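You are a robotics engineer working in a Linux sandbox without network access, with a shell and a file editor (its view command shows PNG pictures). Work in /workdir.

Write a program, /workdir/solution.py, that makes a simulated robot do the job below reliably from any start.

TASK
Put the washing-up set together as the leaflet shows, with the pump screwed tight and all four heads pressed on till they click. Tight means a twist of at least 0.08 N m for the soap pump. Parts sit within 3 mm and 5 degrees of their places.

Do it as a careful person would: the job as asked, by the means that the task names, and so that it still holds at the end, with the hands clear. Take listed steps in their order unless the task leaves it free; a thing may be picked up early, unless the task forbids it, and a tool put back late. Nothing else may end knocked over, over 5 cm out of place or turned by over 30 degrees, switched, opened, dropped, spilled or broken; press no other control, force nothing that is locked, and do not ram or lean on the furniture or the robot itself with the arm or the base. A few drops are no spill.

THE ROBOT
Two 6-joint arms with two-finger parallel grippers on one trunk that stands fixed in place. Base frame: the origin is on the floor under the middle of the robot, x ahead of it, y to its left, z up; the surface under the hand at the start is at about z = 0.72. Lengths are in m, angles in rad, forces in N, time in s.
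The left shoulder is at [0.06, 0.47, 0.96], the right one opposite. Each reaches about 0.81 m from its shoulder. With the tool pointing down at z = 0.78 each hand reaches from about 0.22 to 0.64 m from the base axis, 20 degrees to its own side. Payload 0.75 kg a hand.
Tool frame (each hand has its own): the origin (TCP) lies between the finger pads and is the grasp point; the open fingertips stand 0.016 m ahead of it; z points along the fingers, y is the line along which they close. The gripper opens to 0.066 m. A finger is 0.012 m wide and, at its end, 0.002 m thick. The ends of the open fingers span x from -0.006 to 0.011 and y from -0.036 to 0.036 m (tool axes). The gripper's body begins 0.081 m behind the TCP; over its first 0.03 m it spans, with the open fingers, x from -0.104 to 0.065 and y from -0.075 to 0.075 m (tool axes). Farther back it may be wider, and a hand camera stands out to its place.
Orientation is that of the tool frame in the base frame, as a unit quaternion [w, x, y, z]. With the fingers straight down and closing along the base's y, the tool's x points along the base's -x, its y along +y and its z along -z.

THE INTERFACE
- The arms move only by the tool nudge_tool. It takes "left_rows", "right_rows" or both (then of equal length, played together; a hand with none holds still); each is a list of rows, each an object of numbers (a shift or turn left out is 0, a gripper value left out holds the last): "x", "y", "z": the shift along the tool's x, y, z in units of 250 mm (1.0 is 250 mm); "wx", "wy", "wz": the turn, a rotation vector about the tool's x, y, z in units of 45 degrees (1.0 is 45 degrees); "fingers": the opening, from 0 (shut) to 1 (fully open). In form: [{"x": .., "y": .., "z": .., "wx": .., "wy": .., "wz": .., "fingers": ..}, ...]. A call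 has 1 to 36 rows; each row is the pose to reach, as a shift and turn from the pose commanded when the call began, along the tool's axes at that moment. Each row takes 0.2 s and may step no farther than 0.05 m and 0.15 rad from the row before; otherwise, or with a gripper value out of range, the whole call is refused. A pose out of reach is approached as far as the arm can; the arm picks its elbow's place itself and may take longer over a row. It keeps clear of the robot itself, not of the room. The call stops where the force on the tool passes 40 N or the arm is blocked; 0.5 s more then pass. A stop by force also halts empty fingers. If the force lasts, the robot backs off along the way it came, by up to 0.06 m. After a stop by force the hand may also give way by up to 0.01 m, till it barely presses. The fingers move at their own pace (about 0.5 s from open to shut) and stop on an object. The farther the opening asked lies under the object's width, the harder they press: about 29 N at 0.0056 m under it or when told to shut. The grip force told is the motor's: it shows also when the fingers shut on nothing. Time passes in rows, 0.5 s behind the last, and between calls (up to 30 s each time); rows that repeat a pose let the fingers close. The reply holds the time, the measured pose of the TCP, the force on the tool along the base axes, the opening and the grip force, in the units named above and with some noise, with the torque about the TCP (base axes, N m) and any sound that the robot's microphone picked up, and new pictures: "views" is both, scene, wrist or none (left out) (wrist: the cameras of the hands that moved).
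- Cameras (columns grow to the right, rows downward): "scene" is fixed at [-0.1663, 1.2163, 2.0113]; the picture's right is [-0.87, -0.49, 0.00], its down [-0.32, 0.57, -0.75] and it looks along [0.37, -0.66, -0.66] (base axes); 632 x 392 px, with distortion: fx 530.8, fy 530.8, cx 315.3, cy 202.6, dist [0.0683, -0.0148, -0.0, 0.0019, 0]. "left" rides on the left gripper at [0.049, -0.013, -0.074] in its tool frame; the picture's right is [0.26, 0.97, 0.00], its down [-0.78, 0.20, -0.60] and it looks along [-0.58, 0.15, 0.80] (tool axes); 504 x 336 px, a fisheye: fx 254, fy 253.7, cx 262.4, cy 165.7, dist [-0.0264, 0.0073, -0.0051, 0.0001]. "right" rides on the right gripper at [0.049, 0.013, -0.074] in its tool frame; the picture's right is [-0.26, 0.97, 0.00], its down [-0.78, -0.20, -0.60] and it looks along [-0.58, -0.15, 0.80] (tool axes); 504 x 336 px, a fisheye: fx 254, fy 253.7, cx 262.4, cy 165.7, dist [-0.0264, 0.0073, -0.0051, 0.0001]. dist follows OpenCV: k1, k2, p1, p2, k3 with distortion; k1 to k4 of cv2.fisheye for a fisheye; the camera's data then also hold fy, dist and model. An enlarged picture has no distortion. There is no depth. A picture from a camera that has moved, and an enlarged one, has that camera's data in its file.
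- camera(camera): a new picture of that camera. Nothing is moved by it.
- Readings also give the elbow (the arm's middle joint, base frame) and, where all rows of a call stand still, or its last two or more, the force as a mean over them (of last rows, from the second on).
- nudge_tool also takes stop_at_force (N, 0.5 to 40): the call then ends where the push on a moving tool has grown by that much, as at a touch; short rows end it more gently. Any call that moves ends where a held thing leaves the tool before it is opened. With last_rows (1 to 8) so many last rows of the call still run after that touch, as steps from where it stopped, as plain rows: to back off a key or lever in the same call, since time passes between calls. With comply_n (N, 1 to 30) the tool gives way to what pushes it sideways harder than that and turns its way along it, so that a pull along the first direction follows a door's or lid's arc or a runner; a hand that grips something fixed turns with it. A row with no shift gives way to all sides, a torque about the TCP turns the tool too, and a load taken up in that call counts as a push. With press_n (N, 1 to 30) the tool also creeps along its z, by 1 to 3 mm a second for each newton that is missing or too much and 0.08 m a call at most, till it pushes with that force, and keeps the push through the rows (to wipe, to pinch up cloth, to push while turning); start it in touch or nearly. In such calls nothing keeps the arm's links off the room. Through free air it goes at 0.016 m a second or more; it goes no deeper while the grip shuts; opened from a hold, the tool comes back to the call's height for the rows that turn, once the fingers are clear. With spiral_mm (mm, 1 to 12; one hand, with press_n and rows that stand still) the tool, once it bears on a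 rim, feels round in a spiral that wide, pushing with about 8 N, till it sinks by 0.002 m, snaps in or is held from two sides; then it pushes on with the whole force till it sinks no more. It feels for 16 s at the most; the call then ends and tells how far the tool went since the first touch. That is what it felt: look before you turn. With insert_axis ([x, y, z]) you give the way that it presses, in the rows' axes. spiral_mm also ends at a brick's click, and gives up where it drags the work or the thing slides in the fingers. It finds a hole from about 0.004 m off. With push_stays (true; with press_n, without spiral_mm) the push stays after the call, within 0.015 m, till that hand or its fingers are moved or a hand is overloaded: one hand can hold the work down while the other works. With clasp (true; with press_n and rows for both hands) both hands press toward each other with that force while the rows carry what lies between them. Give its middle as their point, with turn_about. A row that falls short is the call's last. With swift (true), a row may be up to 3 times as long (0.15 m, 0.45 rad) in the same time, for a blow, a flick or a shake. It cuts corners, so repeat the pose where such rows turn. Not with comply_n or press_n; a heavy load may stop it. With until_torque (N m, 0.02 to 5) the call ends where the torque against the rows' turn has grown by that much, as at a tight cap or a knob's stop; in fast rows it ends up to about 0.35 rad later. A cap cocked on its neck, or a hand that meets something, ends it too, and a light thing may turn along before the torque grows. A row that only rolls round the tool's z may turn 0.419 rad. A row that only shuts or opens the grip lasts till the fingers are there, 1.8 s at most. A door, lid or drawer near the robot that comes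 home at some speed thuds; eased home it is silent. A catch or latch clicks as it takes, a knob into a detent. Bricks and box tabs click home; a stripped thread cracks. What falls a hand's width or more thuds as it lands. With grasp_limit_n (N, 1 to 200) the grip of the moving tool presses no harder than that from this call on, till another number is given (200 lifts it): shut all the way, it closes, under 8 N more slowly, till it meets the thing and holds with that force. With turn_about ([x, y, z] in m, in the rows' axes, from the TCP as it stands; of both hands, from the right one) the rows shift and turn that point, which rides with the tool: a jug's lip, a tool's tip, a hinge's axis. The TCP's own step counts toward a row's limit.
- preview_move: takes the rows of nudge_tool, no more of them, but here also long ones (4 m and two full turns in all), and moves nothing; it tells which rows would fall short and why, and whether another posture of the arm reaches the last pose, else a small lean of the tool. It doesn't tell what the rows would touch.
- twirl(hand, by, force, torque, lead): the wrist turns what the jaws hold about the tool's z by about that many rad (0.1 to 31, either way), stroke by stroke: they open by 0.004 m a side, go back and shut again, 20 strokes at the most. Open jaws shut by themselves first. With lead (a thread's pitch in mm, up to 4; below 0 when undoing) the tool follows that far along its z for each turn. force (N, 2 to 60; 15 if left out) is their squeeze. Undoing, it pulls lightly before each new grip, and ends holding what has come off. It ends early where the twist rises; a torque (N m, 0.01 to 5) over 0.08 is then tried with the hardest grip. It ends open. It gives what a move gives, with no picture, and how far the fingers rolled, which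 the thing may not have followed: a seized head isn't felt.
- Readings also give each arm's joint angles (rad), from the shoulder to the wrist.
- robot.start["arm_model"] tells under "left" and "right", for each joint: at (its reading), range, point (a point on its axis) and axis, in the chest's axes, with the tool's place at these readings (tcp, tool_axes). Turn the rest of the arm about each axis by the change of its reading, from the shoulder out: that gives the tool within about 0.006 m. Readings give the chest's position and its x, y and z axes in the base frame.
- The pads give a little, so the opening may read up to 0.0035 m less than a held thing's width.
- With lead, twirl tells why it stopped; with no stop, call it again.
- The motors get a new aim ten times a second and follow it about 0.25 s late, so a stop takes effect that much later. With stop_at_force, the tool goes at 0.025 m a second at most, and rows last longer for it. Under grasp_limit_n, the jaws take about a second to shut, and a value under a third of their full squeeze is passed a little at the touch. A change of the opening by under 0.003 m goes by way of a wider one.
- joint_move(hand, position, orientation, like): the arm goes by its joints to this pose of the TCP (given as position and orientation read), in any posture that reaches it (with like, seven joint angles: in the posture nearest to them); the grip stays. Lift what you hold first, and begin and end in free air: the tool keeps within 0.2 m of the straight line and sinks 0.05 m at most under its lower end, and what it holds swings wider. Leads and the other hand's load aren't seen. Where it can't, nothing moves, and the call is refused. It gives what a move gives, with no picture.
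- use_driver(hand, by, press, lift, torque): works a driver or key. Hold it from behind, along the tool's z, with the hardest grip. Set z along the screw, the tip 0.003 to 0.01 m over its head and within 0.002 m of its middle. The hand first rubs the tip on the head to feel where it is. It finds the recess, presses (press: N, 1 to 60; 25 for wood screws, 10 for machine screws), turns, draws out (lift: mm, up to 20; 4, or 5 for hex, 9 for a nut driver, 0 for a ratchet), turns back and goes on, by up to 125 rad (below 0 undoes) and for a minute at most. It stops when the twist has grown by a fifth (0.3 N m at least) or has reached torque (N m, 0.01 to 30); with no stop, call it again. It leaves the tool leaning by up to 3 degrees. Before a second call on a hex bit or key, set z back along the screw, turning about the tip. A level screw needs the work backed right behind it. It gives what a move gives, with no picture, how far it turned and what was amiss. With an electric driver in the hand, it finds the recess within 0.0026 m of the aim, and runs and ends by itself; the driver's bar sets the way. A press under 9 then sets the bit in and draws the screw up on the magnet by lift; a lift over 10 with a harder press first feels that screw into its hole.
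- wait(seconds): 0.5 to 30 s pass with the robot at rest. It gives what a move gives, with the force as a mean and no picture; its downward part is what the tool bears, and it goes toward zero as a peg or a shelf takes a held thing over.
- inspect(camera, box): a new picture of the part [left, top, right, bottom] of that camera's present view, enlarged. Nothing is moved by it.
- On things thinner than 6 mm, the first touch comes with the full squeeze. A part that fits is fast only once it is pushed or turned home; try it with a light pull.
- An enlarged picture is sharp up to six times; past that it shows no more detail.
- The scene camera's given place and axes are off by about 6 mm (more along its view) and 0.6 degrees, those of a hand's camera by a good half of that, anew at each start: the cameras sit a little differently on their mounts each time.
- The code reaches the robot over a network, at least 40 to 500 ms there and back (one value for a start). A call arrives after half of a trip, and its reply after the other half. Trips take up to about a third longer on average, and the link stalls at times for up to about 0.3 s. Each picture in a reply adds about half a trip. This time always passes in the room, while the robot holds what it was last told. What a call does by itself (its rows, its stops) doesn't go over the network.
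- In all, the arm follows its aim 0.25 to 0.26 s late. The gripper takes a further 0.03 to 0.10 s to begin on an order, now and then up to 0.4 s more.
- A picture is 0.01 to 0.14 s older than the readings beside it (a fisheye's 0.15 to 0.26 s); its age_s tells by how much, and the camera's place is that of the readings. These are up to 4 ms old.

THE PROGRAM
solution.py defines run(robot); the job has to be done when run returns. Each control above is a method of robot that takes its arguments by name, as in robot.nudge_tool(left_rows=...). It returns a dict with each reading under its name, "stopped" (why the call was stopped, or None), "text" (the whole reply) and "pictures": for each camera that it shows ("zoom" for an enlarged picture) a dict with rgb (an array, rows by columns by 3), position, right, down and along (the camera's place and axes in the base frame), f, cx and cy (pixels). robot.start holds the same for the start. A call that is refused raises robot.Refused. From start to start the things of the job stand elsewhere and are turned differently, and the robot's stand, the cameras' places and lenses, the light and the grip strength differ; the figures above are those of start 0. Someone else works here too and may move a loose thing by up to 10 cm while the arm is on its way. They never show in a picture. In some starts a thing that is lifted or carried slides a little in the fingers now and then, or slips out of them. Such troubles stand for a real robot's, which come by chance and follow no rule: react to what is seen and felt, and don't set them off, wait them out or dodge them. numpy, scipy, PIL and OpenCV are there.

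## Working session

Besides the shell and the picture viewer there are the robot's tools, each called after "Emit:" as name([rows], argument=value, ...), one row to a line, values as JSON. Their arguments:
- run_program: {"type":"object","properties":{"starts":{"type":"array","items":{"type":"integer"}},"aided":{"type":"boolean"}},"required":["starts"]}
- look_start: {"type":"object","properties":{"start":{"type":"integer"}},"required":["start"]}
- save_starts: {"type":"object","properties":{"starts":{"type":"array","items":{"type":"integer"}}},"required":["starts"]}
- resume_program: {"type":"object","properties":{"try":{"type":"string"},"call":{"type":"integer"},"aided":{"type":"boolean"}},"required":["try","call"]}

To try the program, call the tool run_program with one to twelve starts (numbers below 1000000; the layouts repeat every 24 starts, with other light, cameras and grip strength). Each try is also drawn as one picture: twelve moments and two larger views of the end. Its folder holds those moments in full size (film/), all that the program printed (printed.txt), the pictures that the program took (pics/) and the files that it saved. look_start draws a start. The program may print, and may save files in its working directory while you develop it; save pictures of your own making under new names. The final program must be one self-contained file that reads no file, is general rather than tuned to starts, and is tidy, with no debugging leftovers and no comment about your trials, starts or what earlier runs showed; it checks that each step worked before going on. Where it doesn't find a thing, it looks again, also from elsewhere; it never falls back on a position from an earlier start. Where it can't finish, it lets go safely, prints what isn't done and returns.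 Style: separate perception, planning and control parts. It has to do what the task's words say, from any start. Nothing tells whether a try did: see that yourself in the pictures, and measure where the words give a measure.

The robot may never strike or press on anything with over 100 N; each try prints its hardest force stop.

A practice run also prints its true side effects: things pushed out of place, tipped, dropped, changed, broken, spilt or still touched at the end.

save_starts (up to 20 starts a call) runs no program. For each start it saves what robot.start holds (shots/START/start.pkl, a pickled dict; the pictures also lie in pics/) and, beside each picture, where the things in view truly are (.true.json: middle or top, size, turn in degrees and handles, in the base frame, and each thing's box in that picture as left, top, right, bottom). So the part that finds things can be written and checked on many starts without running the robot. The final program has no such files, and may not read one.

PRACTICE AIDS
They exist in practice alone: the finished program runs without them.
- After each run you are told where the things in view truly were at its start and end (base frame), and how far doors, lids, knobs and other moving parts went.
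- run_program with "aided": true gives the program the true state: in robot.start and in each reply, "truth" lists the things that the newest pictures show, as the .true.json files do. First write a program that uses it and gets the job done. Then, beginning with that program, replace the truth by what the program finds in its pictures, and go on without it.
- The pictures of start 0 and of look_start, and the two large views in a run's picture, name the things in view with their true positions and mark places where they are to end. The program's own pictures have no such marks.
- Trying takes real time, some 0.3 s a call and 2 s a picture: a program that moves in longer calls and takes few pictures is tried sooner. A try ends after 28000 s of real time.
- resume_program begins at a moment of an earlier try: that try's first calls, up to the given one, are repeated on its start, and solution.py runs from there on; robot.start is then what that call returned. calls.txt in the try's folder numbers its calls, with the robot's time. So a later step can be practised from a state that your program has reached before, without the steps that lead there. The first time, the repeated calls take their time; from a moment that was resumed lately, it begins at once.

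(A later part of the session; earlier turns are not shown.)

Emit:
run_program(starts=[112,113,114,115,116,117,118,119,120,121,122,124], aided=true)

```text
start 112: the program ran to its end; ended at 1395 s after 967 calls; force stops 0; side effects: none; picture: runs/054_start112/film.png
truly, at the start (base frame, m): stone sink stand middle [0.527, -0.003, 0.748], turned -136.0 degrees; white sponge holder middle [0.656, 0.417, 0.76], turned -111.0 degrees; green divider middle [0.442, 0.225, 0.768], turned -90.0 degrees; green divider middle [0.502, 0.225, 0.768], turned -90.0 degrees; green soap dispenser middle [0.481, 0.479, 0.77], turned 137.0 degrees; pink sponge block middle [0.663, 0.298, 0.771], turned 165.0 degrees; blue scouring block middle [0.334, 0.208, 0.762], turned -106.0 degrees; teal tipped brush handle middle [0.645, -0.385, 0.784], turned -90.0 degrees; orange tipped brush handle middle [0.645, -0.225, 0.784], turned -90.0 degrees; purple tipped brush handle middle [0.645, -0.305, 0.784], turned -90.0 degrees; soap pump middle [0.37, 0.314, 0.735], turned 23.0 degrees; pump head middle [0.562, 0.408, 0.739], turned 89.0 degrees; teal bottle brush head middle [0.429, -0.377, 0.764], turned 141.0 degrees; orange pot brush head middle [0.513, -0.229, 0.754], turned 128.0 degrees; purple sponge head middle [0.475, -0.466, 0.753], turned -147.0 degrees; walnut drying board middle [0.55, -0.305, 0.737], turned -90.0 degrees
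truly, at the end (base frame, m): stone sink stand middle [0.345, -0.013, 0.748], turned -148.0 degrees; white sponge holder middle [0.33, 0.01, 0.763], turned -148.0 degrees; green divider middle [0.34, 0.015, 0.775], turned -58.0 degrees; green divider middle [0.307, -0.005, 0.775], turned -58.0 degrees; green soap dispenser middle [0.363, 0.03, 0.786], turned -148.0 degrees; pink sponge block middle [0.323, 0.006, 0.778], turned -148.0 degrees; blue scouring block middle [0.289, -0.015, 0.778], turned -148.0 degrees; teal tipped brush handle middle [0.424, -0.016, 0.795], turned -45.0 degrees; orange tipped brush handle middle [0.37, -0.051, 0.795], turned -56.0 degrees; purple tipped brush handle middle [0.314, -0.086, 0.795], turned -71.0 degrees; soap pump middle [0.363, 0.03, 0.807], turned -54.0 degrees; pump head middle [0.358, 0.039, 0.864], turned -149.0 degrees; teal bottle brush head middle [0.424, -0.016, 0.875], turned -143.0 degrees; orange pot brush head middle [0.37, -0.051, 0.865], turned 142.0 degrees; purple sponge head middle [0.314, -0.086, 0.873], turned -100.0 degrees; beech drying board middle [0.549, 0.295, 0.749], turned -90.0 degrees
Trouble: the pump is not where it was.
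The washing-up set is put together.
calls 967 real 1840 in calls 1285 cpu 214 MB 255

start 113: the program ran to its end; ended at 1693 s after 1072 calls; force stops 0; side effects: none; picture: runs/054_start113/film.png
truly, at the start (base frame, m): stone sink stand middle [0.52, -0.062, 0.748], turned -26.0 degrees; white sponge holder middle [0.357, 0.167, 0.751], turned 110.0 degrees; green divider middle [0.443, 0.175, 0.768], turned -90.0 degrees; green divider middle [0.502, 0.175, 0.768], turned -90.0 degrees; green soap dispenser middle [0.376, 0.322, 0.77], turned -161.0 degrees; pink sponge block middle [0.75, 0.31, 0.734], turned 179.0 degrees; blue scouring block middle [0.363, 0.405, 0.762], turned -94.0 degrees; teal tipped brush handle middle [0.645, -0.435, 0.784], turned -90.0 degrees; orange tipped brush handle middle [0.645, -0.275, 0.784], turned -90.0 degrees; purple tipped brush handle middle [0.645, -0.355, 0.784], turned -90.0 degrees; soap pump middle [0.635, 0.379, 0.743], turned -47.0 degrees; pump head middle [0.492, 0.095, 0.729], turned 26.0 degrees; teal bottle brush head middle [0.597, -0.528, 0.755], turned 139.0 degrees; orange pot brush head middle [0.448, -0.598, 0.745], turned 164.0 degrees; purple sponge head middle [0.464, -0.162, 0.739], turned -13.0 degrees; walnut drying board middle [0.55, -0.355, 0.737], turned -90.0 degrees
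truly, at the end (base frame, m): stone sink stand middle [0.341, 0.039, 0.748], turned -21.0 degrees; white sponge holder middle [0.331, 0.015, 0.763], turned -22.0 degrees; green divider middle [0.357, 0.005, 0.775], turned -112.0 degrees; green divider middle [0.321, 0.019, 0.775], turned -112.0 degrees; green soap dispenser middle [0.295, 0.029, 0.786], turned -112.0 degrees; pink sponge block middle [0.338, 0.011, 0.778], turned -22.0 degrees; blue scouring block middle [0.375, -0.003, 0.778], turned 158.0 degrees; teal tipped brush handle middle [0.297, 0.105, 0.795], turned -24.0 degrees; orange tipped brush handle middle [0.357, 0.082, 0.795], turned -24.0 degrees; purple tipped brush handle middle [0.418, 0.058, 0.795], turned -43.0 degrees; soap pump middle [0.295, 0.029, 0.807], turned -35.0 degrees; pump head middle [0.291, 0.019, 0.864], turned -21.0 degrees; teal bottle brush head middle [0.297, 0.105, 0.875], turned -124.0 degrees; orange pot brush head middle [0.357, 0.082, 0.865], turned 75.0 degrees; purple sponge head middle [0.418, 0.058, 0.873], turned -71.0 degrees; walnut drying board middle [0.55, -0.355, 0.737], turned -90.0 degrees
The washing-up set is put together.
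calls 1072 real 2120 in calls 1466 cpu 251 MB 251

start 114: the program ran to its end; ended at 1729 s after 1041 calls; force stops 0; side effects: none; picture: runs/054_start114/film.png
truly, at the start (base frame, m): stone sink stand middle [0.45, 0.012, 0.748], turned -89.0 degrees; white sponge holder middle [0.653, 0.397, 0.76], turned -73.0 degrees; green divider middle [0.442, 0.225, 0.768], turned -90.0 degrees; green divider middle [0.502, 0.225, 0.768], turned -90.0 degrees; green soap dispenser middle [0.542, 0.498, 0.77], turned -60.0 degrees; pink sponge block middle [0.759, 0.313, 0.762], turned -135.0 degrees; blue scouring block middle [0.519, 0.289, 0.771], turned 59.0 degrees; teal tipped brush handle middle [0.645, -0.385, 0.784], turned -90.0 degrees; orange tipped brush handle middle [0.645, -0.225, 0.784], turned -90.0 degrees; purple tipped brush handle middle [0.645, -0.305, 0.784], turned -90.0 degrees; soap pump middle [0.502, 0.345, 0.743], turned -73.0 degrees; pump head middle [0.372, 0.411, 0.73], turned -104.0 degrees; teal bottle brush head middle [0.504, -0.124, 0.737], turned -1.0 degrees; orange pot brush head middle [0.388, -0.158, 0.745], turned -172.0 degrees; purple sponge head middle [0.63, -0.497, 0.739], turned -175.0 degrees; beech drying board middle [0.55, 0.295, 0.749], turned -90.0 degrees
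truly, at the end (base frame, m): stone sink stand middle [0.306, 0.0, 0.748], turned -83.0 degrees; white sponge holder middle [0.28, -0.002, 0.763], turned -83.0 degrees; green divider middle [0.279, 0.009, 0.775], turned 7.0 degrees; green divider middle [0.283, -0.029, 0.775], turned 6.0 degrees; green soap dispenser middle [0.276, 0.037, 0.786], turned -174.0 degrees; pink sponge block middle [0.281, -0.01, 0.778], turned -84.0 degrees; blue scouring block middle [0.286, -0.049, 0.778], turned -83.0 degrees; teal tipped brush handle middle [0.343, 0.07, 0.795], turned -10.0 degrees; orange tipped brush handle middle [0.351, 0.006, 0.795], turned -40.0 degrees; purple tipped brush handle middle [0.359, -0.059, 0.795], turned -56.0 degrees; soap pump middle [0.276, 0.037, 0.807], turned -79.0 degrees; pump head middle [0.266, 0.036, 0.864], turned -84.0 degrees; teal bottle brush head middle [0.343, 0.07, 0.875], turned -67.0 degrees; orange pot brush head middle [0.351, 0.006, 0.866], turned -177.0 degrees; purple sponge head middle [0.359, -0.059, 0.873], turned -146.0 degrees; walnut drying board middle [0.55, -0.305, 0.737], turned -90.0 degrees
Trouble: a move ended early: stopped in row 9 (right hand): the held thing left the tool; the commanded pose is now the measured one.
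The washing-up set is put together.
calls 1041 real 2029 in calls 1464 cpu 221 MB 265

start 115: the program ran to its end; ended at 1717 s after 1152 calls; force stops 0; side effects: none; picture: runs/054_start115/film.png
truly, at the start (base frame, m): stone sink stand middle [0.432, -0.04, 0.748], turned 24.0 degrees; white sponge holder middle [0.655, 0.4, 0.76], turned 106.0 degrees; green divider middle [0.443, 0.225, 0.768], turned -90.0 degrees; green divider middle [0.502, 0.225, 0.768], turned -90.0 degrees; green soap dispenser middle [0.554, 0.086, 0.744], turned -86.0 degrees; pink sponge block middle [0.296, 0.161, 0.762], turned 171.0 degrees; blue scouring block middle [0.36, 0.312, 0.762], turned -36.0 degrees; teal tipped brush handle middle [0.645, -0.385, 0.784], turned -90.0 degrees; orange tipped brush handle middle [0.645, -0.225, 0.784], turned -90.0 degrees; purple tipped brush handle middle [0.645, -0.305, 0.784], turned -90.0 degrees; soap pump middle [0.653, -0.095, 0.735], turned -10.0 degrees; pump head middle [0.495, 0.288, 0.739], turned 10.0 degrees; teal bottle brush head middle [0.45, -0.185, 0.764], turned 90.0 degrees; orange pot brush head middle [0.587, -0.342, 0.754], turned -104.0 degrees; purple sponge head middle [0.595, -0.422, 0.762], turned -26.0 degrees; walnut drying board middle [0.55, -0.305, 0.737], turned -90.0 degrees
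truly, at the end (base frame, m): stone sink stand middle [0.349, -0.008, 0.748], turned 31.0 degrees; white sponge holder middle [0.362, -0.032, 0.763], turned 31.0 degrees; green divider middle [0.386, -0.019, 0.775], turned -59.0 degrees; green divider middle [0.352, -0.037, 0.775], turned -59.0 degrees; green soap dispenser middle [0.328, -0.053, 0.786], turned -59.0 degrees; pink sponge block middle [0.37, -0.029, 0.778], turned 31.0 degrees; blue scouring block middle [0.403, -0.008, 0.778], turned 31.0 degrees; teal tipped brush handle middle [0.27, -0.004, 0.795], turned -35.0 degrees; orange tipped brush handle middle [0.325, 0.03, 0.795], turned -34.0 degrees; purple tipped brush handle middle [0.381, 0.063, 0.795], turned -45.0 degrees; soap pump middle [0.328, -0.053, 0.807], turned -162.0 degrees; pump head middle [0.333, -0.062, 0.864], turned 32.0 degrees; teal bottle brush head middle [0.27, -0.003, 0.875], turned 120.0 degrees; orange pot brush head middle [0.325, 0.03, 0.865], turned -87.0 degrees; purple sponge head middle [0.381, 0.063, 0.873], turned -17.0 degrees; beech drying board middle [0.55, 0.295, 0.749], turned -90.0 degrees
The washing-up set is put together.
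calls 1152 real 2205 in calls 1580 cpu 247 MB 268

start 116: the program ran to its end; ended at 2698 s after 1490 calls; force stops 0; side effects: none; picture: runs/054_start116/film.png
truly, at the start (base frame, m): stone sink stand middle [0.407, 0.037, 0.748], turned 155.0 degrees; white sponge holder middle [0.478, 0.467, 0.755], turned -11.0 degrees; green divider middle [0.443, 0.225, 0.768], turned -90.0 degrees; green divider middle [0.502, 0.225, 0.768], turned -90.0 degrees; green soap dispenser middle [0.63, 0.374, 0.779], turned -134.0 degrees; pink sponge block middle [0.352, 0.22, 0.762], turned -165.0 degrees; blue scouring block middle [0.584, 0.282, 0.771], turned -171.0 degrees; teal tipped brush handle middle [0.645, -0.385, 0.784], turned -90.0 degrees; orange tipped brush handle middle [0.645, -0.225, 0.784], turned -90.0 degrees; purple tipped brush handle middle [0.645, -0.305, 0.784], turned -90.0 degrees; soap pump middle [0.66, 0.106, 0.735], turned 3.0 degrees; pump head middle [0.369, 0.306, 0.73], turned -124.0 degrees; teal bottle brush head middle [0.426, -0.319, 0.764], turned 19.0 degrees; orange pot brush head middle [0.545, -0.128, 0.745], turned -28.0 degrees; purple sponge head middle [0.558, -0.423, 0.762], turned 121.0 degrees; beech drying board middle [0.55, 0.295, 0.749], turned -90.0 degrees
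truly, at the end (base frame, m): stone sink stand middle [0.342, 0.022, 0.748], turned 149.0 degrees; white sponge holder middle [0.356, 0.044, 0.763], turned 149.0 degrees; green divider middle [0.366, 0.039, 0.775], turned -121.0 degrees; green divider middle [0.332, 0.058, 0.775], turned -121.0 degrees; green soap dispenser middle [0.389, 0.024, 0.786], turned -121.0 degrees; pink sponge block middle [0.349, 0.048, 0.778], turned 149.0 degrees; blue scouring block middle [0.316, 0.068, 0.778], turned 149.0 degrees; teal tipped brush handle middle [0.375, -0.05, 0.795], turned -37.0 degrees; orange tipped brush handle middle [0.319, -0.017, 0.796], turned -58.0 degrees; purple tipped brush handle middle [0.263, 0.016, 0.796], turned -42.0 degrees; soap pump middle [0.389, 0.024, 0.807], turned 1.0 degrees; pump head middle [0.394, 0.033, 0.864], turned 148.0 degrees; teal bottle brush head middle [0.428, -0.31, 0.764], turned 10.0 degrees; orange pot brush head middle [0.376, -0.051, 0.866], turned -13.0 degrees; purple sponge head middle [0.558, -0.423, 0.762], turned 121.0 degrees; walnut drying board middle [0.55, -0.305, 0.737], turned -90.0 degrees
Trouble: the fingers did not get hold of the pump.
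Trouble: the fingers did not get hold of the orange head.
Trouble: the orange head was not found.
Trouble: the orange head was not found.
Trouble: the orange head was not found.
Trouble: the orange head was not found.
Trouble: the orange head was not found.
Trouble: the orange head was not found.
Trouble: the orange head was not found.
Giving up: the orange head was not found.
Not done: orange head on orange handle, purple head on purple handle.
calls 1490 real 3353 in calls 2050 cpu 883 MB 319

start 117: the program ran to its end; ended at 1671 s after 1015 calls; force stops 0; side effects: none; picture: runs/054_start117/film.png
truly, at the start (base frame, m): stone sink stand middle [0.544, 0.022, 0.748], turned 95.0 degrees; white sponge holder middle [0.602, 0.439, 0.757], turned -1.0 degrees; green divider middle [0.443, 0.225, 0.768], turned -90.0 degrees; green divider middle [0.502, 0.225, 0.768], turned -90.0 degrees; green soap dispenser middle [0.562, 0.274, 0.779], turned 68.0 degrees; pink sponge block middle [0.46, 0.299, 0.771], turned -143.0 degrees; blue scouring block middle [0.287, 0.289, 0.762], turned -60.0 degrees; teal tipped brush handle middle [0.645, -0.385, 0.784], turned -90.0 degrees; orange tipped brush handle middle [0.645, -0.225, 0.784], turned -90.0 degrees; purple tipped brush handle middle [0.645, -0.305, 0.784], turned -90.0 degrees; soap pump middle [0.716, 0.344, 0.735], turned 176.0 degrees; pump head middle [0.37, 0.363, 0.73], turned 87.0 degrees; teal bottle brush head middle [0.422, -0.015, 0.755], turned 138.0 degrees; orange pot brush head middle [0.39, -0.122, 0.745], turned 153.0 degrees; purple sponge head middle [0.386, -0.216, 0.753], turned -69.0 degrees; beech drying board middle [0.55, 0.295, 0.749], turned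 -90.0 degrees
truly, at the end (base frame, m): stone sink stand middle [0.316, 0.03, 0.748], turned 103.0 degrees; white sponge holder middle [0.342, 0.036, 0.763], turned 103.0 degrees; green divider middle [0.345, 0.025, 0.775], turned 13.0 degrees; green divider middle [0.337, 0.063, 0.775], turned 12.0 degrees; green soap dispenser middle [0.351, -0.002, 0.786], turned 12.0 degrees; pink sponge block middle [0.341, 0.044, 0.778], turned 103.0 degrees; blue scouring block middle [0.333, 0.082, 0.778], turned -78.0 degrees; teal tipped brush handle middle [0.286, -0.043, 0.795], turned -38.0 degrees; orange tipped brush handle middle [0.272, 0.02, 0.795], turned -44.0 degrees; purple tipped brush handle middle [0.257, 0.084, 0.795], turned -35.0 degrees; soap pump middle [0.351, -0.002, 0.807], turned -19.0 degrees; pump head middle [0.361, 0.0, 0.864], turned 103.0 degrees; teal bottle brush head middle [0.287, -0.043, 0.875], turned 168.0 degrees; orange pot brush head middle [0.272, 0.02, 0.866], turned -177.0 degrees; purple sponge head middle [0.258, 0.084, 0.873], turned 6.0 degrees; beech drying board middle [0.55, 0.295, 0.749], turned -90.0 degrees
The washing-up set is put together.
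calls 1015 real 1988 in calls 1428 cpu 211 MB 272

start 118: the program ran to its end; ended at 1685 s after 1003 calls; force stops 0; side effects: none; picture: runs/054_start118/film.png
truly, at the start (base frame, m): stone sink stand middle [0.416, -0.036, 0.748], turned 52.0 degrees; white sponge holder middle [0.748, 0.268, 0.756], turned 11.0 degrees; green divider middle [0.443, 0.225, 0.768], turned -90.0 degrees; green divider middle [0.502, 0.225, 0.768], turned -90.0 degrees; green soap dispenser middle [0.299, 0.458, 0.77], turned -139.0 degrees; pink sponge block middle [0.33, 0.129, 0.762], turned 33.0 degrees; blue scouring block middle [0.554, 0.278, 0.771], turned 149.0 degrees; teal tipped brush handle middle [0.645, -0.385, 0.784], turned -90.0 degrees; orange tipped brush handle middle [0.645, -0.225, 0.784], turned -90.0 degrees; purple tipped brush handle middle [0.645, -0.305, 0.784], turned -90.0 degrees; soap pump middle [0.488, 0.437, 0.735], turned -150.0 degrees; pump head middle [0.354, 0.317, 0.73], turned 53.0 degrees; teal bottle brush head middle [0.584, -0.385, 0.764], turned 5.0 degrees; orange pot brush head middle [0.447, -0.434, 0.754], turned 156.0 degrees; purple sponge head middle [0.441, -0.247, 0.762], turned -122.0 degrees; walnut drying board middle [0.55, -0.305, 0.737], turned -90.0 degrees
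truly, at the end (base frame, m): stone sink stand middle [0.349, 0.021, 0.748], turned 62.0 degrees; white sponge holder middle [0.372, 0.008, 0.763], turned 62.0 degrees; green divider middle [0.385, 0.033, 0.775], turned -28.0 degrees; green divider middle [0.367, -0.002, 0.775], turned -28.0 degrees; green soap dispenser middle [0.353, -0.027, 0.786], turned -28.0 degrees; pink sponge block middle [0.377, 0.016, 0.778], turned -118.0 degrees; blue scouring block middle [0.394, 0.05, 0.778], turned 62.0 degrees; teal tipped brush handle middle [0.279, -0.015, 0.795], turned -41.0 degrees; orange tipped brush handle middle [0.309, 0.043, 0.795], turned -73.0 degrees; purple tipped brush handle middle [0.34, 0.1, 0.795], turned -46.0 degrees; soap pump middle [0.353, -0.027, 0.807], turned -29.0 degrees; pump head middle [0.363, -0.032, 0.864], turned 63.0 degrees; teal bottle brush head middle [0.279, -0.015, 0.875], turned 55.0 degrees; orange pot brush head middle [0.309, 0.043, 0.865], turned 159.0 degrees; purple sponge head middle [0.34, 0.1, 0.873], turned -152.0 degrees; beech drying board middle [0.55, 0.295, 0.749], turned -90.0 degrees
Trouble: a move ended early: stopped in row 7 (left hand): the held thing left the tool; the commanded pose is now the measured one.
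The washing-up set is put together.
calls 1003 real 1997 in calls 1416 cpu 220 MB 249

start 119: the program ran to its end; ended at 2101 s after 1150 calls; force stops 0; side effects: none; picture: runs/054_start119/film.png
truly, at the start (base frame, m): stone sink stand middle [0.366, 0.002, 0.748], turned -70.0 degrees; white sponge holder middle [0.74, 0.338, 0.756], turned 128.0 degrees; green divider middle [0.443, 0.225, 0.768], turned -90.0 degrees; green divider middle [0.502, 0.225, 0.768], turned -90.0 degrees; green soap dispenser middle [0.53, 0.063, 0.77], turned -112.0 degrees; pink sponge block middle [0.469, 0.489, 0.743], turned 3.0 degrees; blue scouring block middle [0.364, 0.159, 0.762], turned 114.0 degrees; teal tipped brush handle middle [0.645, -0.385, 0.784], turned -90.0 degrees; orange tipped brush handle middle [0.645, -0.225, 0.784], turned -90.0 degrees; purple tipped brush handle middle [0.645, -0.305, 0.784], turned -90.0 degrees; soap pump middle [0.537, 0.191, 0.744], turned -22.0 degrees; pump head middle [0.344, 0.235, 0.73], turned -63.0 degrees; teal bottle brush head middle [0.544, -0.285, 0.764], turned 56.0 degrees; orange pot brush head middle [0.561, -0.371, 0.754], turned 129.0 degrees; purple sponge head middle [0.44, -0.11, 0.753], turned -79.0 degrees; walnut drying board middle [0.55, -0.305, 0.737], turned -90.0 degrees
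truly, at the end (base frame, m): stone sink stand middle [0.33, 0.006, 0.748], turned -74.0 degrees; white sponge holder middle [0.305, -0.002, 0.763], turned -75.0 degrees; green divider middle [0.302, 0.009, 0.775], turned 15.0 degrees; green divider middle [0.312, -0.028, 0.775], turned -165.0 degrees; green soap dispenser middle [0.295, 0.035, 0.786], turned -165.0 degrees; pink sponge block middle [0.307, -0.011, 0.778], turned -75.0 degrees; blue scouring block middle [0.318, -0.047, 0.778], turned 106.0 degrees; teal tipped brush handle middle [0.356, 0.081, 0.795], turned -17.0 degrees; orange tipped brush handle middle [0.374, 0.018, 0.795], turned -45.0 degrees; purple tipped brush handle middle [0.392, -0.044, 0.795], turned -55.0 degrees; soap pump middle [0.295, 0.035, 0.807], turned -13.0 degrees; pump head middle [0.284, 0.032, 0.864], turned -75.0 degrees; teal bottle brush head middle [0.356, 0.081, 0.875], turned 131.0 degrees; orange pot brush head middle [0.374, 0.018, 0.866], turned -168.0 degrees; purple sponge head middle [0.392, -0.045, 0.873], turned -85.0 degrees; walnut drying board middle [0.55, -0.305, 0.737], turned -90.0 degrees
The washing-up set is put together.
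calls 1150 real 2420 in calls 1833 cpu 237 MB 245

start 120: the program ran to its end; ended at 1495 s after 1017 calls; force stops 0; side effects: none; picture: runs/054_start120/film.png
truly, at the start (base frame, m): stone sink stand middle [0.373, 0.003, 0.748], turned 129.0 degrees; white sponge holder middle [0.66, 0.41, 0.76], turned 174.0 degrees; green divider middle [0.493, 0.225, 0.768], turned -90.0 degrees; green divider middle [0.552, 0.225, 0.768], turned -90.0 degrees; green soap dispenser middle [0.376, 0.419, 0.744], turned 6.0 degrees; pink sponge block middle [0.37, 0.311, 0.762], turned 104.0 degrees; blue scouring block middle [0.621, 0.326, 0.771], turned 25.0 degrees; teal tipped brush handle middle [0.695, -0.385, 0.784], turned -90.0 degrees; orange tipped brush handle middle [0.695, -0.225, 0.784], turned -90.0 degrees; purple tipped brush handle middle [0.695, -0.305, 0.784], turned -90.0 degrees; soap pump middle [0.562, 0.457, 0.736], turned 17.0 degrees; pump head middle [0.595, 0.152, 0.73], turned -121.0 degrees; teal bottle brush head middle [0.538, -0.256, 0.764], turned 35.0 degrees; orange pot brush head middle [0.556, -0.471, 0.745], turned 179.0 degrees; purple sponge head middle [0.395, -0.287, 0.739], turned 77.0 degrees; walnut drying board middle [0.6, -0.305, 0.737], turned -90.0 degrees
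truly, at the end (base frame, m): stone sink stand middle [0.343, 0.042, 0.748], turned 118.0 degrees; white sponge holder middle [0.367, 0.054, 0.763], turned 118.0 degrees; green divider middle [0.373, 0.045, 0.775], turned 28.0 degrees; green divider middle [0.355, 0.079, 0.775], turned 28.0 degrees; green soap dispenser middle [0.386, 0.021, 0.786], turned -63.0 degrees; pink sponge block middle [0.363, 0.062, 0.778], turned 117.0 degrees; blue scouring block middle [0.345, 0.096, 0.778], turned -62.0 degrees; teal tipped brush handle middle [0.333, -0.036, 0.795], turned -40.0 degrees; orange tipped brush handle middle [0.304, 0.022, 0.795], turned -77.0 degrees; purple tipped brush handle middle [0.273, 0.08, 0.795], turned -61.0 degrees; soap pump middle [0.386, 0.021, 0.807], turned -55.0 degrees; pump head middle [0.395, 0.026, 0.864], turned 118.0 degrees; teal bottle brush head middle [0.333, -0.036, 0.875], turned 64.0 degrees; orange pot brush head middle [0.304, 0.022, 0.866], turned -77.0 degrees; purple sponge head middle [0.273, 0.079, 0.873], turned 150.0 degrees; beech drying board middle [0.6, 0.295, 0.749], turned -90.0 degrees
Trouble: the orange handle slid in the fingers.
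The washing-up set is put together.
calls 1017 real 1956 in calls 1380 cpu 227 MB 254

start 121: the program ran to its end; ended at 1605 s after 1067 calls; force stops 0; side effects: none; picture: runs/054_start121/film.png
truly, at the start (base frame, m): stone sink stand middle [0.36, -0.04, 0.748], turned -4.0 degrees; white sponge holder middle [0.699, 0.277, 0.759], turned 176.0 degrees; green divider middle [0.443, 0.125, 0.768], turned -90.0 degrees; green divider middle [0.502, 0.125, 0.768], turned -90.0 degrees; green soap dispenser middle [0.545, 0.24, 0.779], turned -23.0 degrees; pink sponge block middle [0.529, -0.007, 0.762], turned -120.0 degrees; blue scouring block middle [0.559, 0.382, 0.734], turned -103.0 degrees; teal tipped brush handle middle [0.645, -0.485, 0.784], turned -90.0 degrees; orange tipped brush handle middle [0.645, -0.325, 0.784], turned -90.0 degrees; purple tipped brush handle middle [0.645, -0.405, 0.784], turned -90.0 degrees; soap pump middle [0.665, 0.136, 0.743], turned -176.0 degrees; pump head middle [0.576, 0.154, 0.739], turned -113.0 degrees; teal bottle brush head middle [0.743, -0.418, 0.755], turned -105.0 degrees; orange pot brush head middle [0.491, -0.17, 0.745], turned -38.0 degrees; purple sponge head middle [0.639, -0.095, 0.753], turned 39.0 degrees; beech drying board middle [0.55, 0.195, 0.749], turned -90.0 degrees
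truly, at the end (base frame, m): stone sink stand middle [0.328, -0.014, 0.748], turned -4.0 degrees; white sponge holder middle [0.326, -0.042, 0.763], turned -4.0 degrees; green divider middle [0.315, -0.04, 0.775], turned -94.0 degrees; green divider middle [0.354, -0.044, 0.775], turned -94.0 degrees; green soap dispenser middle [0.288, -0.038, 0.786], turned -4.0 degrees; pink sponge block middle [0.335, -0.043, 0.778], turned -4.0 degrees; blue scouring block middle [0.373, -0.045, 0.778], turned -4.0 degrees; teal tipped brush handle middle [0.267, 0.035, 0.795], turned 0.0 degrees; orange tipped brush handle middle [0.331, 0.031, 0.795], turned -59.0 degrees; purple tipped brush handle middle [0.397, 0.026, 0.795], turned -24.0 degrees; soap pump middle [0.288, -0.038, 0.807], turned 17.0 degrees; pump head middle [0.287, -0.049, 0.864], turned -4.0 degrees; teal bottle brush head middle [0.267, 0.035, 0.875], turned -12.0 degrees; orange pot brush head middle [0.331, 0.031, 0.866], turned -53.0 degrees; purple sponge head middle [0.398, 0.026, 0.873], turned 105.0 degrees; walnut drying board middle [0.55, -0.405, 0.737], turned -90.0 degrees
The washing-up set is put together.
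calls 1067 real 2069 in calls 1401 cpu 260 MB 277

start 122: the program ran to its end; ended at 2116 s after 1190 calls; force stops 0; side effects: none; picture: runs/054_start122/film.png
truly, at the start (base frame, m): stone sink stand middle [0.539, -0.121, 0.748], turned 70.0 degrees; white sponge holder middle [0.565, 0.104, 0.76], turned 102.0 degrees; green divider middle [0.443, 0.125, 0.768], turned -90.0 degrees; green divider middle [0.502, 0.125, 0.768], turned -90.0 degrees; green soap dispenser middle [0.377, 0.22, 0.775], turned -141.0 degrees; pink sponge block middle [0.481, 0.25, 0.771], turned -147.0 degrees; blue scouring block middle [0.386, 0.357, 0.762], turned 125.0 degrees; teal tipped brush handle middle [0.645, -0.485, 0.784], turned -90.0 degrees; orange tipped brush handle middle [0.645, -0.325, 0.784], turned -90.0 degrees; purple tipped brush handle middle [0.645, -0.405, 0.784], turned -90.0 degrees; soap pump middle [0.701, 0.306, 0.735], turned 162.0 degrees; pump head middle [0.549, 0.346, 0.729], turned -162.0 degrees; teal bottle brush head middle [0.451, -0.326, 0.764], turned -17.0 degrees; orange pot brush head middle [0.639, -0.635, 0.745], turned -109.0 degrees; purple sponge head middle [0.421, -0.438, 0.762], turned -180.0 degrees; beech drying board middle [0.55, 0.195, 0.749], turned -90.0 degrees
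truly, at the end (base frame, m): stone sink stand middle [0.325, -0.03, 0.748], turned 75.0 degrees; white sponge holder middle [0.351, -0.038, 0.763], turned 74.0 degrees; green divider middle [0.348, -0.048, 0.775], turned -16.0 degrees; green divider middle [0.359, -0.011, 0.775], turned -16.0 degrees; green soap dispenser middle [0.341, -0.075, 0.786], turned -16.0 degrees; pink sponge block middle [0.354, -0.03, 0.778], turned 74.0 degrees; blue scouring block middle [0.364, 0.008, 0.778], turned 74.0 degrees; teal tipped brush handle middle [0.264, -0.081, 0.795], turned -34.0 degrees; orange tipped brush handle middle [0.281, -0.017, 0.795], turned -41.0 degrees; purple tipped brush handle middle [0.299, 0.045, 0.795], turned -36.0 degrees; soap pump middle [0.341, -0.075, 0.807], turned -9.0 degrees; pump head middle [0.351, -0.078, 0.864], turned 73.0 degrees; teal bottle brush head middle [0.264, -0.081, 0.875], turned 30.0 degrees; orange pot brush head middle [0.281, -0.017, 0.865], turned 36.0 degrees; purple sponge head middle [0.299, 0.045, 0.873], turned -166.0 degrees; walnut drying board middle [0.55, -0.405, 0.737], turned -90.0 degrees
Trouble: the teal head was not found.
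Trouble: the pump slid in the fingers.
The washing-up set is put together.
calls 1190 real 2635 in calls 1722 cpu 441 MB 292

start 124: the program ran to its end; ended at 1983 s after 1101 calls; force stops 0; side effects: none; picture: runs/054_start124/film.png
truly, at the start (base frame, m): stone sink stand middle [0.548, -0.111, 0.748], turned 90.0 degrees; white sponge holder middle [0.684, 0.244, 0.76], turned -113.0 degrees; green divider middle [0.442, 0.125, 0.768], turned -90.0 degrees; green divider middle [0.502, 0.125, 0.768], turned -90.0 degrees; green soap dispenser middle [0.585, 0.085, 0.779], turned 68.0 degrees; pink sponge block middle [0.426, -0.067, 0.762], turned 79.0 degrees; blue scouring block middle [0.312, 0.294, 0.762], turned -41.0 degrees; teal tipped brush handle middle [0.645, -0.485, 0.784], turned -90.0 degrees; orange tipped brush handle middle [0.645, -0.325, 0.784], turned -90.0 degrees; purple tipped brush handle middle [0.645, -0.405, 0.784], turned -90.0 degrees; soap pump middle [0.482, 0.209, 0.744], turned -57.0 degrees; pump head middle [0.653, -0.095, 0.73], turned -168.0 degrees; teal bottle brush head middle [0.772, -0.344, 0.738], turned 102.0 degrees; orange pot brush head middle [0.497, -0.344, 0.754], turned 139.0 degrees; purple sponge head middle [0.347, -0.056, 0.753], turned -20.0 degrees; walnut drying board middle [0.55, -0.405, 0.737], turned -90.0 degrees
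truly, at the end (base frame, m): stone sink stand middle [0.299, 0.033, 0.748], turned 94.0 degrees; white sponge holder middle [0.325, 0.035, 0.763], turned 94.0 degrees; green divider middle [0.323, 0.062, 0.775], turned 5.0 degrees; green divider middle [0.326, 0.024, 0.775], turned 4.0 degrees; green soap dispenser middle [0.329, -0.004, 0.786], turned 4.0 degrees; pink sponge block middle [0.325, 0.044, 0.778], turned -86.0 degrees; blue scouring block middle [0.322, 0.082, 0.778], turned -86.0 degrees; teal tipped brush handle middle [0.258, -0.035, 0.796], turned -42.0 degrees; orange tipped brush handle middle [0.254, 0.03, 0.796], turned -35.0 degrees; purple tipped brush handle middle [0.248, 0.094, 0.796], turned -20.0 degrees; soap pump middle [0.329, -0.004, 0.807], turned 27.0 degrees; pump head middle [0.34, -0.004, 0.864], turned 94.0 degrees; teal bottle brush head middle [0.769, -0.32, 0.737], turned 89.0 degrees; orange pot brush head middle [0.496, -0.345, 0.754], turned 138.0 degrees; purple sponge head middle [0.366, -0.249, 0.753], turned -38.0 degrees; walnut drying board middle [0.548, -0.407, 0.737], turned -91.0 degrees
Trouble: the teal head could not be gripped where it lay.
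Trouble: the teal head could not be gripped where it lay.
Trouble: the teal head could not be gripped where it lay.
Trouble: the teal head could not be gripped where it lay.
Trouble: the teal head could not be gripped where it lay.
Trouble: the teal head could not be gripped where it lay.
Trouble: the teal head could not be gripped where it lay.
Trouble: the teal head could not be gripped where it lay.
Giving up: the teal head could not be gripped where it lay.
Not done: teal head on teal handle, orange head on orange handle, purple head on purple handle.
calls 1101 real 2314 in calls 1488 cpu 412 MB 279
```

```bash
cd /workdir; python dev/sc.py '054_*' | cut -c1-200; grep -nE "FIND (teal|orange|purple) head|STATE|TROUBLE|PLAN .* head|FITTED .* head" runs/054_start116/notes.txt | sed 's/^[0-9]*://; s/  */ /g' | cut -c1-170 | head -50
```

```text
054_start112 blue scouring block 1.4 | orange pot brush head 1.3 | orange tipped brush handle 1.2 | angle 1 []
054_start113 green divider 1.3 | pink sponge block 1.3 | green divider 1.3 | angle 1 []
054_start114 pump head 2.6 | green soap dispenser 2.2 | soap pump 2.2 | angle 1 []
054_start115 pump head 2.6 | green divider 2.5 | soap pump 2.3 | angle 1 []
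054_start116 purple sponge head 541.1 | teal bottle brush head 287.7 | orange pot brush head 66.7 | angle 4 []
054_start117 blue scouring block 1.4 | green divider 1.1 | purple tipped brush handle 1.0 | angle 1 []
054_start118 soap pump 1.8 | green soap dispenser 1.8 | pump head 1.2 | angle 1 []
054_start119 green soap dispenser 2.0 | soap pump 2.0 | pink sponge block FLIP 1.5 | angle 2 ['pink sponge block FLIP']
054_start120 purple tipped brush handle 1.8 | orange pot brush head 1.4 | green divider 1.4 | angle 1 []
054_start121 purple sponge head 2.1 | pink sponge block 1.5 | green divider 1.1 | angle 1 ['blue scouring block FLIP']
054_start122 orange pot brush head 1.5 | orange tipped brush handle 1.5 | pink sponge block 1.4 | angle 2 []
054_start124 teal bottle brush head 600.6 | orange pot brush head 459.9 | purple sponge head 382.2 | angle 90 []
[65] FIND purple head 22 0.79 [ 562 -418 730] tilt 0 yaw 6 true-err [4. 5. 1.] tilt 0 yaw 121.0
[65] FIND teal head 22 0.43 [ 547 -123 720] tilt 6 yaw -1 true-err [116. 195. -10.] tilt 0 yaw 19.0
[65] FIND orange head 22 0.44 [ 431 -316 730] tilt 0 yaw -1 true-err [-114. -188. 10.] tilt 0 yaw -28.0
[65] STATE stand cpu 61 real 373
[92] STATE holder cpu 70 real 439
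[128] STATE divider 1 cpu 82 real 524
[175] STATE divider 2 cpu 89 real 596
[223] STATE dispenser cpu 95 real 656
[280] STATE pump cpu 102 real 726
[298] TROUBLE the fingers did not get hold of the pump
[301] STATE stand cpu 109 real 763
[375] STATE tighten cpu 125 real 880
[527] STATE pump head cpu 136 real 1130
[532] PLAN pump head exact 1.0 l p[ 0 0 12] a0 t3
[565] FITTED pump head [-0.7 -0.9 -1.2] [ 2.9 1.4 -0.6]
[669] STATE blue block cpu 173 real 1408
[715] STATE pink block cpu 179 real 1469
[779] STATE teal handle cpu 191 real 1560
[821] STATE orange handle cpu 198 real 1621
[867] STATE purple handle cpu 207 real 1690
[910] STATE teal head cpu 215 real 1758
[915] FIND teal head 2 0.38 [ 547 -123 721] tilt 7 yaw -0 true-err [116. 194. -9.] tilt 0 yaw 19.0
[915] PLAN teal head exact 0.1 r p[ 0 0 38] a10 t16
[955] FITTED teal head [-0.4 0.3 0.7] [-0.3 -0.8 -0. ]
[955] STATE orange head cpu 223 real 1839
[960] FIND orange head 2 0.26 [ 443 -298 751] tilt 85 yaw -23 true-err [ 52. -272. -111.] tilt 4 yaw -13.0
[968] FIND orange head 4 0.32 [ 427 -313 733] tilt 6 yaw 1 true-err [ 49. -267. -107.] tilt 4 yaw -13.0
[968] FIND orange head 4 0.31 [ 424 -309 729] tilt 16 yaw 1 true-err [ 55. -269. -111.] tilt 4 yaw -13.0
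[972] FIND orange head 2 0.28 [ 440 -301 749] tilt 85 yaw -13 true-err [ 54. -276. -113.] tilt 4 yaw -13.0
[972] FIND orange head 2 0.18 [ 426 -314 735] tilt 6 yaw -0 true-err [ 48. -267. -106.] tilt 4 yaw -13.0
[976] FIND orange head 2 0.28 [ 425 -312 727] tilt 16 yaw 9 true-err [ 57. -270. -113.] tilt 4 yaw -13.0
[976] FIND orange head 2 0.24 [ 421 -306 742] tilt 40 yaw 25 true-err [ 57. -275. -101.] tilt 4 yaw -13.0
[1010] FIND orange head 22 0.47 [ 431 -315 730] tilt 0 yaw 1 true-err [ 55. -264. -110.] tilt 4 yaw -13.0
[1015] FIND orange head 2 0.26 [ 442 -301 747] tilt 85 yaw -16 true-err [ 54. -276. -115.] tilt 4 yaw -13.0
[1015] FIND orange head 2 0.23 [ 430 -319 727] tilt 13 yaw -91 true-err [ 44. -266. -113.] tilt 4 yaw -13.0
[1015] FIND orange head 22 0.38 [ 428 -317 732] tilt 6 yaw 92 true-err [ 56. -263. -108.] tilt 4 yaw -13.0
[1019] FIND orange head 2 0.25 [ 444 -302 749] tilt 85 yaw -19 true-err [ 55. -277. -112.] tilt 4 yaw -13.0
[1019] FIND orange head 2 0.29 [ 427 -312 737] tilt 29 yaw -38 true-err [ 38. -276. -104.] tilt 4 yaw -13.0
[1019] PLAN orange head exact 0.3 r p[ 0 0 30] a20 t11
[1028] TROUBLE the fingers did not get hold of the orange head
[1031] STATE stand cpu 310 real 2078
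[1040] FIND orange head 2 0.32 [ 429 -305 735] tilt 29 yaw -43 true-err [ 39. -268. -106.] tilt 4 yaw -13.0
[1048] FIND orange head 4 0.33 [ 432 -308 731] tilt 0 yaw -2 true-err [ 56. -257. -110.] tilt 4 yaw -13.0
[1048] FIND orange head 4 0.22 [ 450 -312 726] tilt 41 yaw -98 true-err [ 53. -253. -117.] tilt 4 yaw -13.0
[1052] FIND orange head 2 0.29 [ 444 -293 748] tilt 85 yaw -19 true-err [ 55. -268. -114.] tilt 4 yaw -13.0
[1052] FIND orange head 2 0.25 [ 442 -301 728] tilt 32 yaw -8 true-err [ 49. -260. -113.] tilt 4 yaw -13.0
[1056] FIND orange head 2 0.28 [ 445 -293 749] tilt 85 yaw -19 true-err [ 55. -268. -112.] tilt 4 yaw -13.0
[1056] FIND orange head 2 0.26 [ 428 -301 739] tilt 41 yaw -35 true-err [ 38. -269. -104.] tilt 4 yaw -13.0
[1090] FIND orange head 22 0.36 [ 427 -307 730] tilt 0 yaw -0 true-err [ 51. -256. -111.] tilt 4 yaw -13.0
[1090] FIND orange head 22 0.44 [ 435 -300 731] tilt 18 yaw 89 true-err [ 52. -261. -109.] tilt 4 yaw -13.0
```

```bash
cd /workdir && grep -E "FIND teal head|TROUBLE|PLAN teal head|DRAG|STATE teal head" runs/054_start124/notes.txt | sed 's/  */ /g' | cut -c1-170 | head -30; echo; grep -E "FIND teal head|TROUBLE|PLAN teal head|DRAG|STATE teal head" runs/053_start100/notes.txt | sed 's/  */ /g' | cut -c1-170 | head; cat src/h_finding.py | sed -n 1,135p
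```

```text
[65] FIND teal head 22 0.78 [ 742 -353 738] tilt 90 yaw 101 true-err [ 3. 0. -0.] tilt 90 yaw 102.0
[938] STATE teal head cpu 228 real 1824
[943] FIND teal head 2 0.51 [ 743 -353 738] tilt 90 yaw 101 true-err [ 4. -0. -0.] tilt 90 yaw 102.0
[943] PLAN teal head exact none
[943] PLAN teal head aside none
[943] PLAN teal head aside none
[943] DRAG teal head right 3.31 [ 0. -70. 0.] 48.0 [([0.772, -0.344, 0.738], 90)]
[969] DRAGGED [([0.767, -0.322, 0.738], 90)]
[969] TROUBLE the teal head could not be gripped where it lay
[979] FIND teal head 2 0.73 [ 738 -330 739] tilt 90 yaw 102 true-err [5. 2. 1.] tilt 90 yaw 102.0
[979] PLAN teal head exact none
[979] PLAN teal head aside none
[979] PLAN teal head aside none
[979] DRAG teal head right 4.99 [ 0. -70. 0.] 40.0 [([0.767, -0.322, 0.738], 90)]
[1016] DRAGGED [([0.769, -0.32, 0.737], 90)]
[1016] TROUBLE the teal head could not be gripped where it lay
[1026] FIND teal head 2 0.56 [ 740 -320 739] tilt 90 yaw 87 true-err [ 5. -3. 2.] tilt 90 yaw 89.0
[1026] PLAN teal head exact none
[1026] PLAN teal head aside none
[1026] PLAN teal head aside none
[1026] TROUBLE the teal head could not be gripped where it lay
[1036] FIND teal head 2 0.45 [ 739 -320 739] tilt 90 yaw 89 true-err [ 5. -1. 1.] tilt 90 yaw 89.0
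[1036] PLAN teal head exact none
[1036] PLAN teal head aside none
[1036] PLAN teal head aside none
[1036] TROUBLE the teal head could not be gripped where it lay
[1046] FIND teal head 2 0.37 [ 741 -320 739] tilt 90 yaw 89 true-err [ 6. -1. 2.] tilt 90 yaw 89.0
[1054] FIND teal head 4 0.28 [ 739 -320 738] tilt 90 yaw 85 true-err [ 5. -4. 1.] tilt 90 yaw 89.0
[1054] FIND teal head 4 0.24 [ 739 -320 737] tilt 86 yaw 85 true-err [ 4. -4. 4.] tilt 90 yaw 89.0
[1058] FIND teal head 2 0.4 [ 739 -318 737] tilt 90 yaw 89 true-err [5. 1. 0.] tilt 90 yaw 89.0

[65] FIND teal head 22 0.67 [ 741 -353 738] tilt 90 yaw 102 true-err [2. 2. 0.] tilt 90 yaw 102.0
[954] STATE teal head cpu 212 real 2402
[959] FIND teal head 2 0.68 [ 743 -349 737] tilt 90 yaw 102 true-err [ 4. 6. -1.] tilt 90 yaw 102.0
[959] PLAN teal head exact 4.5 r p[ 0 0 10] a140 t51
[959] PLAN teal head aside 6.2 r p[ 0 0 10] a140 t51


def in_the_way(eye, target, radius, shapes):
    """Those shapes that may hide something within the radius of the target."""
    near = []
    for shape, at in shapes:
        middle = apply(at, shape.middle) - eye
        along = np.clip(middle @ unit(target - eye), 0, norm(target - eye))
        if norm(middle - along * unit(target - eye)) < radius + shape.radius:
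            near.append((shape, at))
    return near


class Finder:
    """Searches views for a part whose place is unknown: first by colour, then by shape."""

    CELL = 6 * MM
    SPOTS, GUESSES = 5, 3               # how many places are tried (twice as many in doubt), and poses at each
    ON_STAND = 0.5                      # how much a place over the stand counts
    APART = (1, 1, 0)                   # the axes along which it keeps away from other parts
    SURE, LIKELY, POSSIBLE, FAINT = 0.55, 0.42, 0.28, 0.16
    BY_CHANCE = 0.35                    # the share of its edges that a wrong pose finds
    FLAT = spread((3, 3, 1), (0.4, 0.4, 6))
    LEANING = spread(3, 6)
    UNCALIBRATED = spread((8, 8, 4), (1, 1, 2))

    def __init__(self, world, views):
        self.world, self.views = world, views

    def find(self, part, near=None, reach=0.15, most_views=4):
        """The best pose for the part and its score; the pose that it was last seen in takes part."""
        others, best = self.world.shapes([part, *self.world.riders(part)]), (None, 0.0)
        if part in self.world.known:
            sights = self._sights(part, self.world.middle(part), others)[:most_views]
            best = max(best, *self._fits(part, self.world.pose(part), sights), key=lambda found: found[1])
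        for count, spot in enumerate(itertools.islice(self._spots(part, near, reach), 2 * self.SPOTS), 1):
            sights = self._sights(part, spot, others)[:most_views]
            for guess in self._guesses(part, spot, sights[:3]) if sights else ():
                best = max(best, *self._fits(part, guess, sights), key=lambda found: found[1])
            if best[1] > (self.SURE if count < self.SPOTS else self.LIKELY):
                break
        if part.look_alikes and best[1] > self.FAINT:
            sights = self._sights(part, apply(best[0], part.mark), others)[:most_views]
            guess = self._best_look_alike(part, best[0], sights)
            best = max(self._fits(part, guess, sights), key=lambda found: found[1])
        self._free_memory()
        return best

    def _evidence(self, part, points):
        """How well the views agree on the part's colours about points; glare has a colour too, but no edges."""
        covers = self.world.shapes([part, *self.world.riders(part), STAND, BEECH, WALNUT])
        total = np.zeros(points.shape, np.float32)
        for view in self.views:
            sigma = np.clip(view.pixels_on_table(0.65 * part.mark_size) / 3, 1, 12)
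            mask = view.uncovered(view.hands) * (0.25 + 0.75 * view.uncovered(covers))
            likeness = np.max([view.likeness(colour) for colour in part.telling_colours], axis=0)
            shares = blur(np.dstack([likeness * mask, view.clutter * mask, mask]), sigma)
            total += sample(np.sqrt(shares * shares[..., 2:]), view.project(points)[0], 3)
        colour, clutter = np.moveaxis(total[..., :2] / (total[..., 2:] + 0.5), -1, 0)
        return colour * (colour > 0.12) * (0.1 + np.minimum(clutter, 0.5))

    def _spots(self, part, near, reach):
        """Places at which the part may be, the best first."""
        world, grid, margin = self.world, self._grid(self.CELL), 0.45 * np.ptp(part.shape.corners, axis=0).min()
        grids = np.stack([grid + UP * height for height in self._heights(part)])
        evidence = self._evidence(part, grids) * world.on_table(grid, margin)
        if STAND in world.known and part is not STAND:
            evidence[:, STAND.distance_beside(world.pose(STAND), grid) < margin] *= self.ON_STAND
        for other in world.known & set(LOOSE) - {part, *world.riders(part), *world.held.values()}:
            away = (grids - apply(world.pose(other), other.mark)) * self.APART
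            evidence *= norm(away, axis=-1) > 0.55 * other.shape.radius
        if near is not None:
            evidence *= norm((grid - near)[..., :2], axis=-1) < reach
        while evidence.max() > 0:
            spot = grids[np.unravel_index(evidence.argmax(), evidence.shape)]
            yield spot
            evidence *= norm((grid - spot)[..., :2], axis=-1) > 1.5 * part.mark_size + 12 * MM

    def _heights(self, part):
        return {round(apply(part.resting(rest, 0, UP), part.mark)[2] / 0.015) * 0.015 + 4 * MM for rest in part.rests}

    def _sights(self, part, spot, others):
        """The views that show a spot, the best first, each with what may be in its way."""
        probes = np.vstack([spot, circle_about(spot, 0.7 * part.shape.radius)])
        rated = []
        for view in self.views:
            if view.frames(probes).any():
                blockers = in_the_way(view.eye, spot, 1.5 * part.shape.radius, others)
                share = view.shows(probes, blockers).mean()
                if share > 0.3:
                    rated.append((share - norm(view.eye - spot), view, blockers))
        return [(view, blockers) for _, view, blockers in sorted(rated, key=lambda item: -item[0])]

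    def _guesses(self, part, spot, sights):
        """The poses about a spot that suit the views best."""
        step, rated, chosen = 1.2 * MM + 0.035 * part.shape.radius, [], []
        twists = self._shifts(int(max(5, 1.4 * part.mark_size / step))) * step
        for at, rarity in self._attitudes(part, spot, int(np.clip(np.ceil(part.shape.radius * 5 / step), 24, 36))):
            score = 0.6 * colour_agreement(sights, part.shape, at, twists[:, :3])
            for view, blockers in sights:
                outline = Outline(view, part.shape, at, blockers, 150)
                if len(outline.index) > 5:
                    width = min((3, 6, 12), key=lambda w: abs(np.log(w / (step * outline.scale))))
                    score += outline.score(twists, width, 50) / len(sights)
            rated.append((score.max() - rarity, moved(at, twists[score.argmax()])))
        rated.sort(key=lambda item: -item[0])
        for score, at in rated[:100]:
            if score > 0.8 * rated[0][0] and all(norm(twist_between(at, other)[3:]) > 25 * DEG for other in chosen):
                chosen.append(at)
        return [self._bedded(part, at, spot, sights) for at in chosen[:self.GUESSES]]

    def _shifts(self, span):
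        return np.mgrid[-span:span + 1, -span:span + 1].reshape(2, -1).T @ np.eye(2, 6)

    def _attitudes(self, part, spot, turns):
        """The poses that the part can have at a spot, each with how rare it is."""
        for rank, rest in enumerate(part.rests):
            fold = part.fold if rest[0] in (0, 180) else 1
            for yaw in np.linspace(0, 2 * np.pi / max(fold, 1), turns // fold if fold else 1, endpoint=False):
                yield part.resting(rest, yaw, spot, self._floor(part, spot)), 0.02 * rank

    def _bedded(self, part, at, spot, sights):
        return shift(z=self._floor(part, apply(at, part.mark)) - self._floor(part, spot)) @ at

    def _floor(self, part, spot):
        return self.world.floor(spot) if part in LOOSE else TABLE

    def _match(self, part, guess, covariance, sights):
        blockers = list({id(shape): (shape, at) for _, near in sights for shape, at in near}.values())
        blockers += [(rider.shape, guess @ inverse(self.world.pose(part)) @ self.world.pose(rider))
                     for rider in self.world.riders(part)]
        about = carry_twist(apply(guess, part.mark), guess[:3, 3])
        return Matcher([view for view, _ in sights], part.shape, guess, about @ covariance @ about.T, blockers).fit()

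    def _fits(self, part, guess, sights):
```

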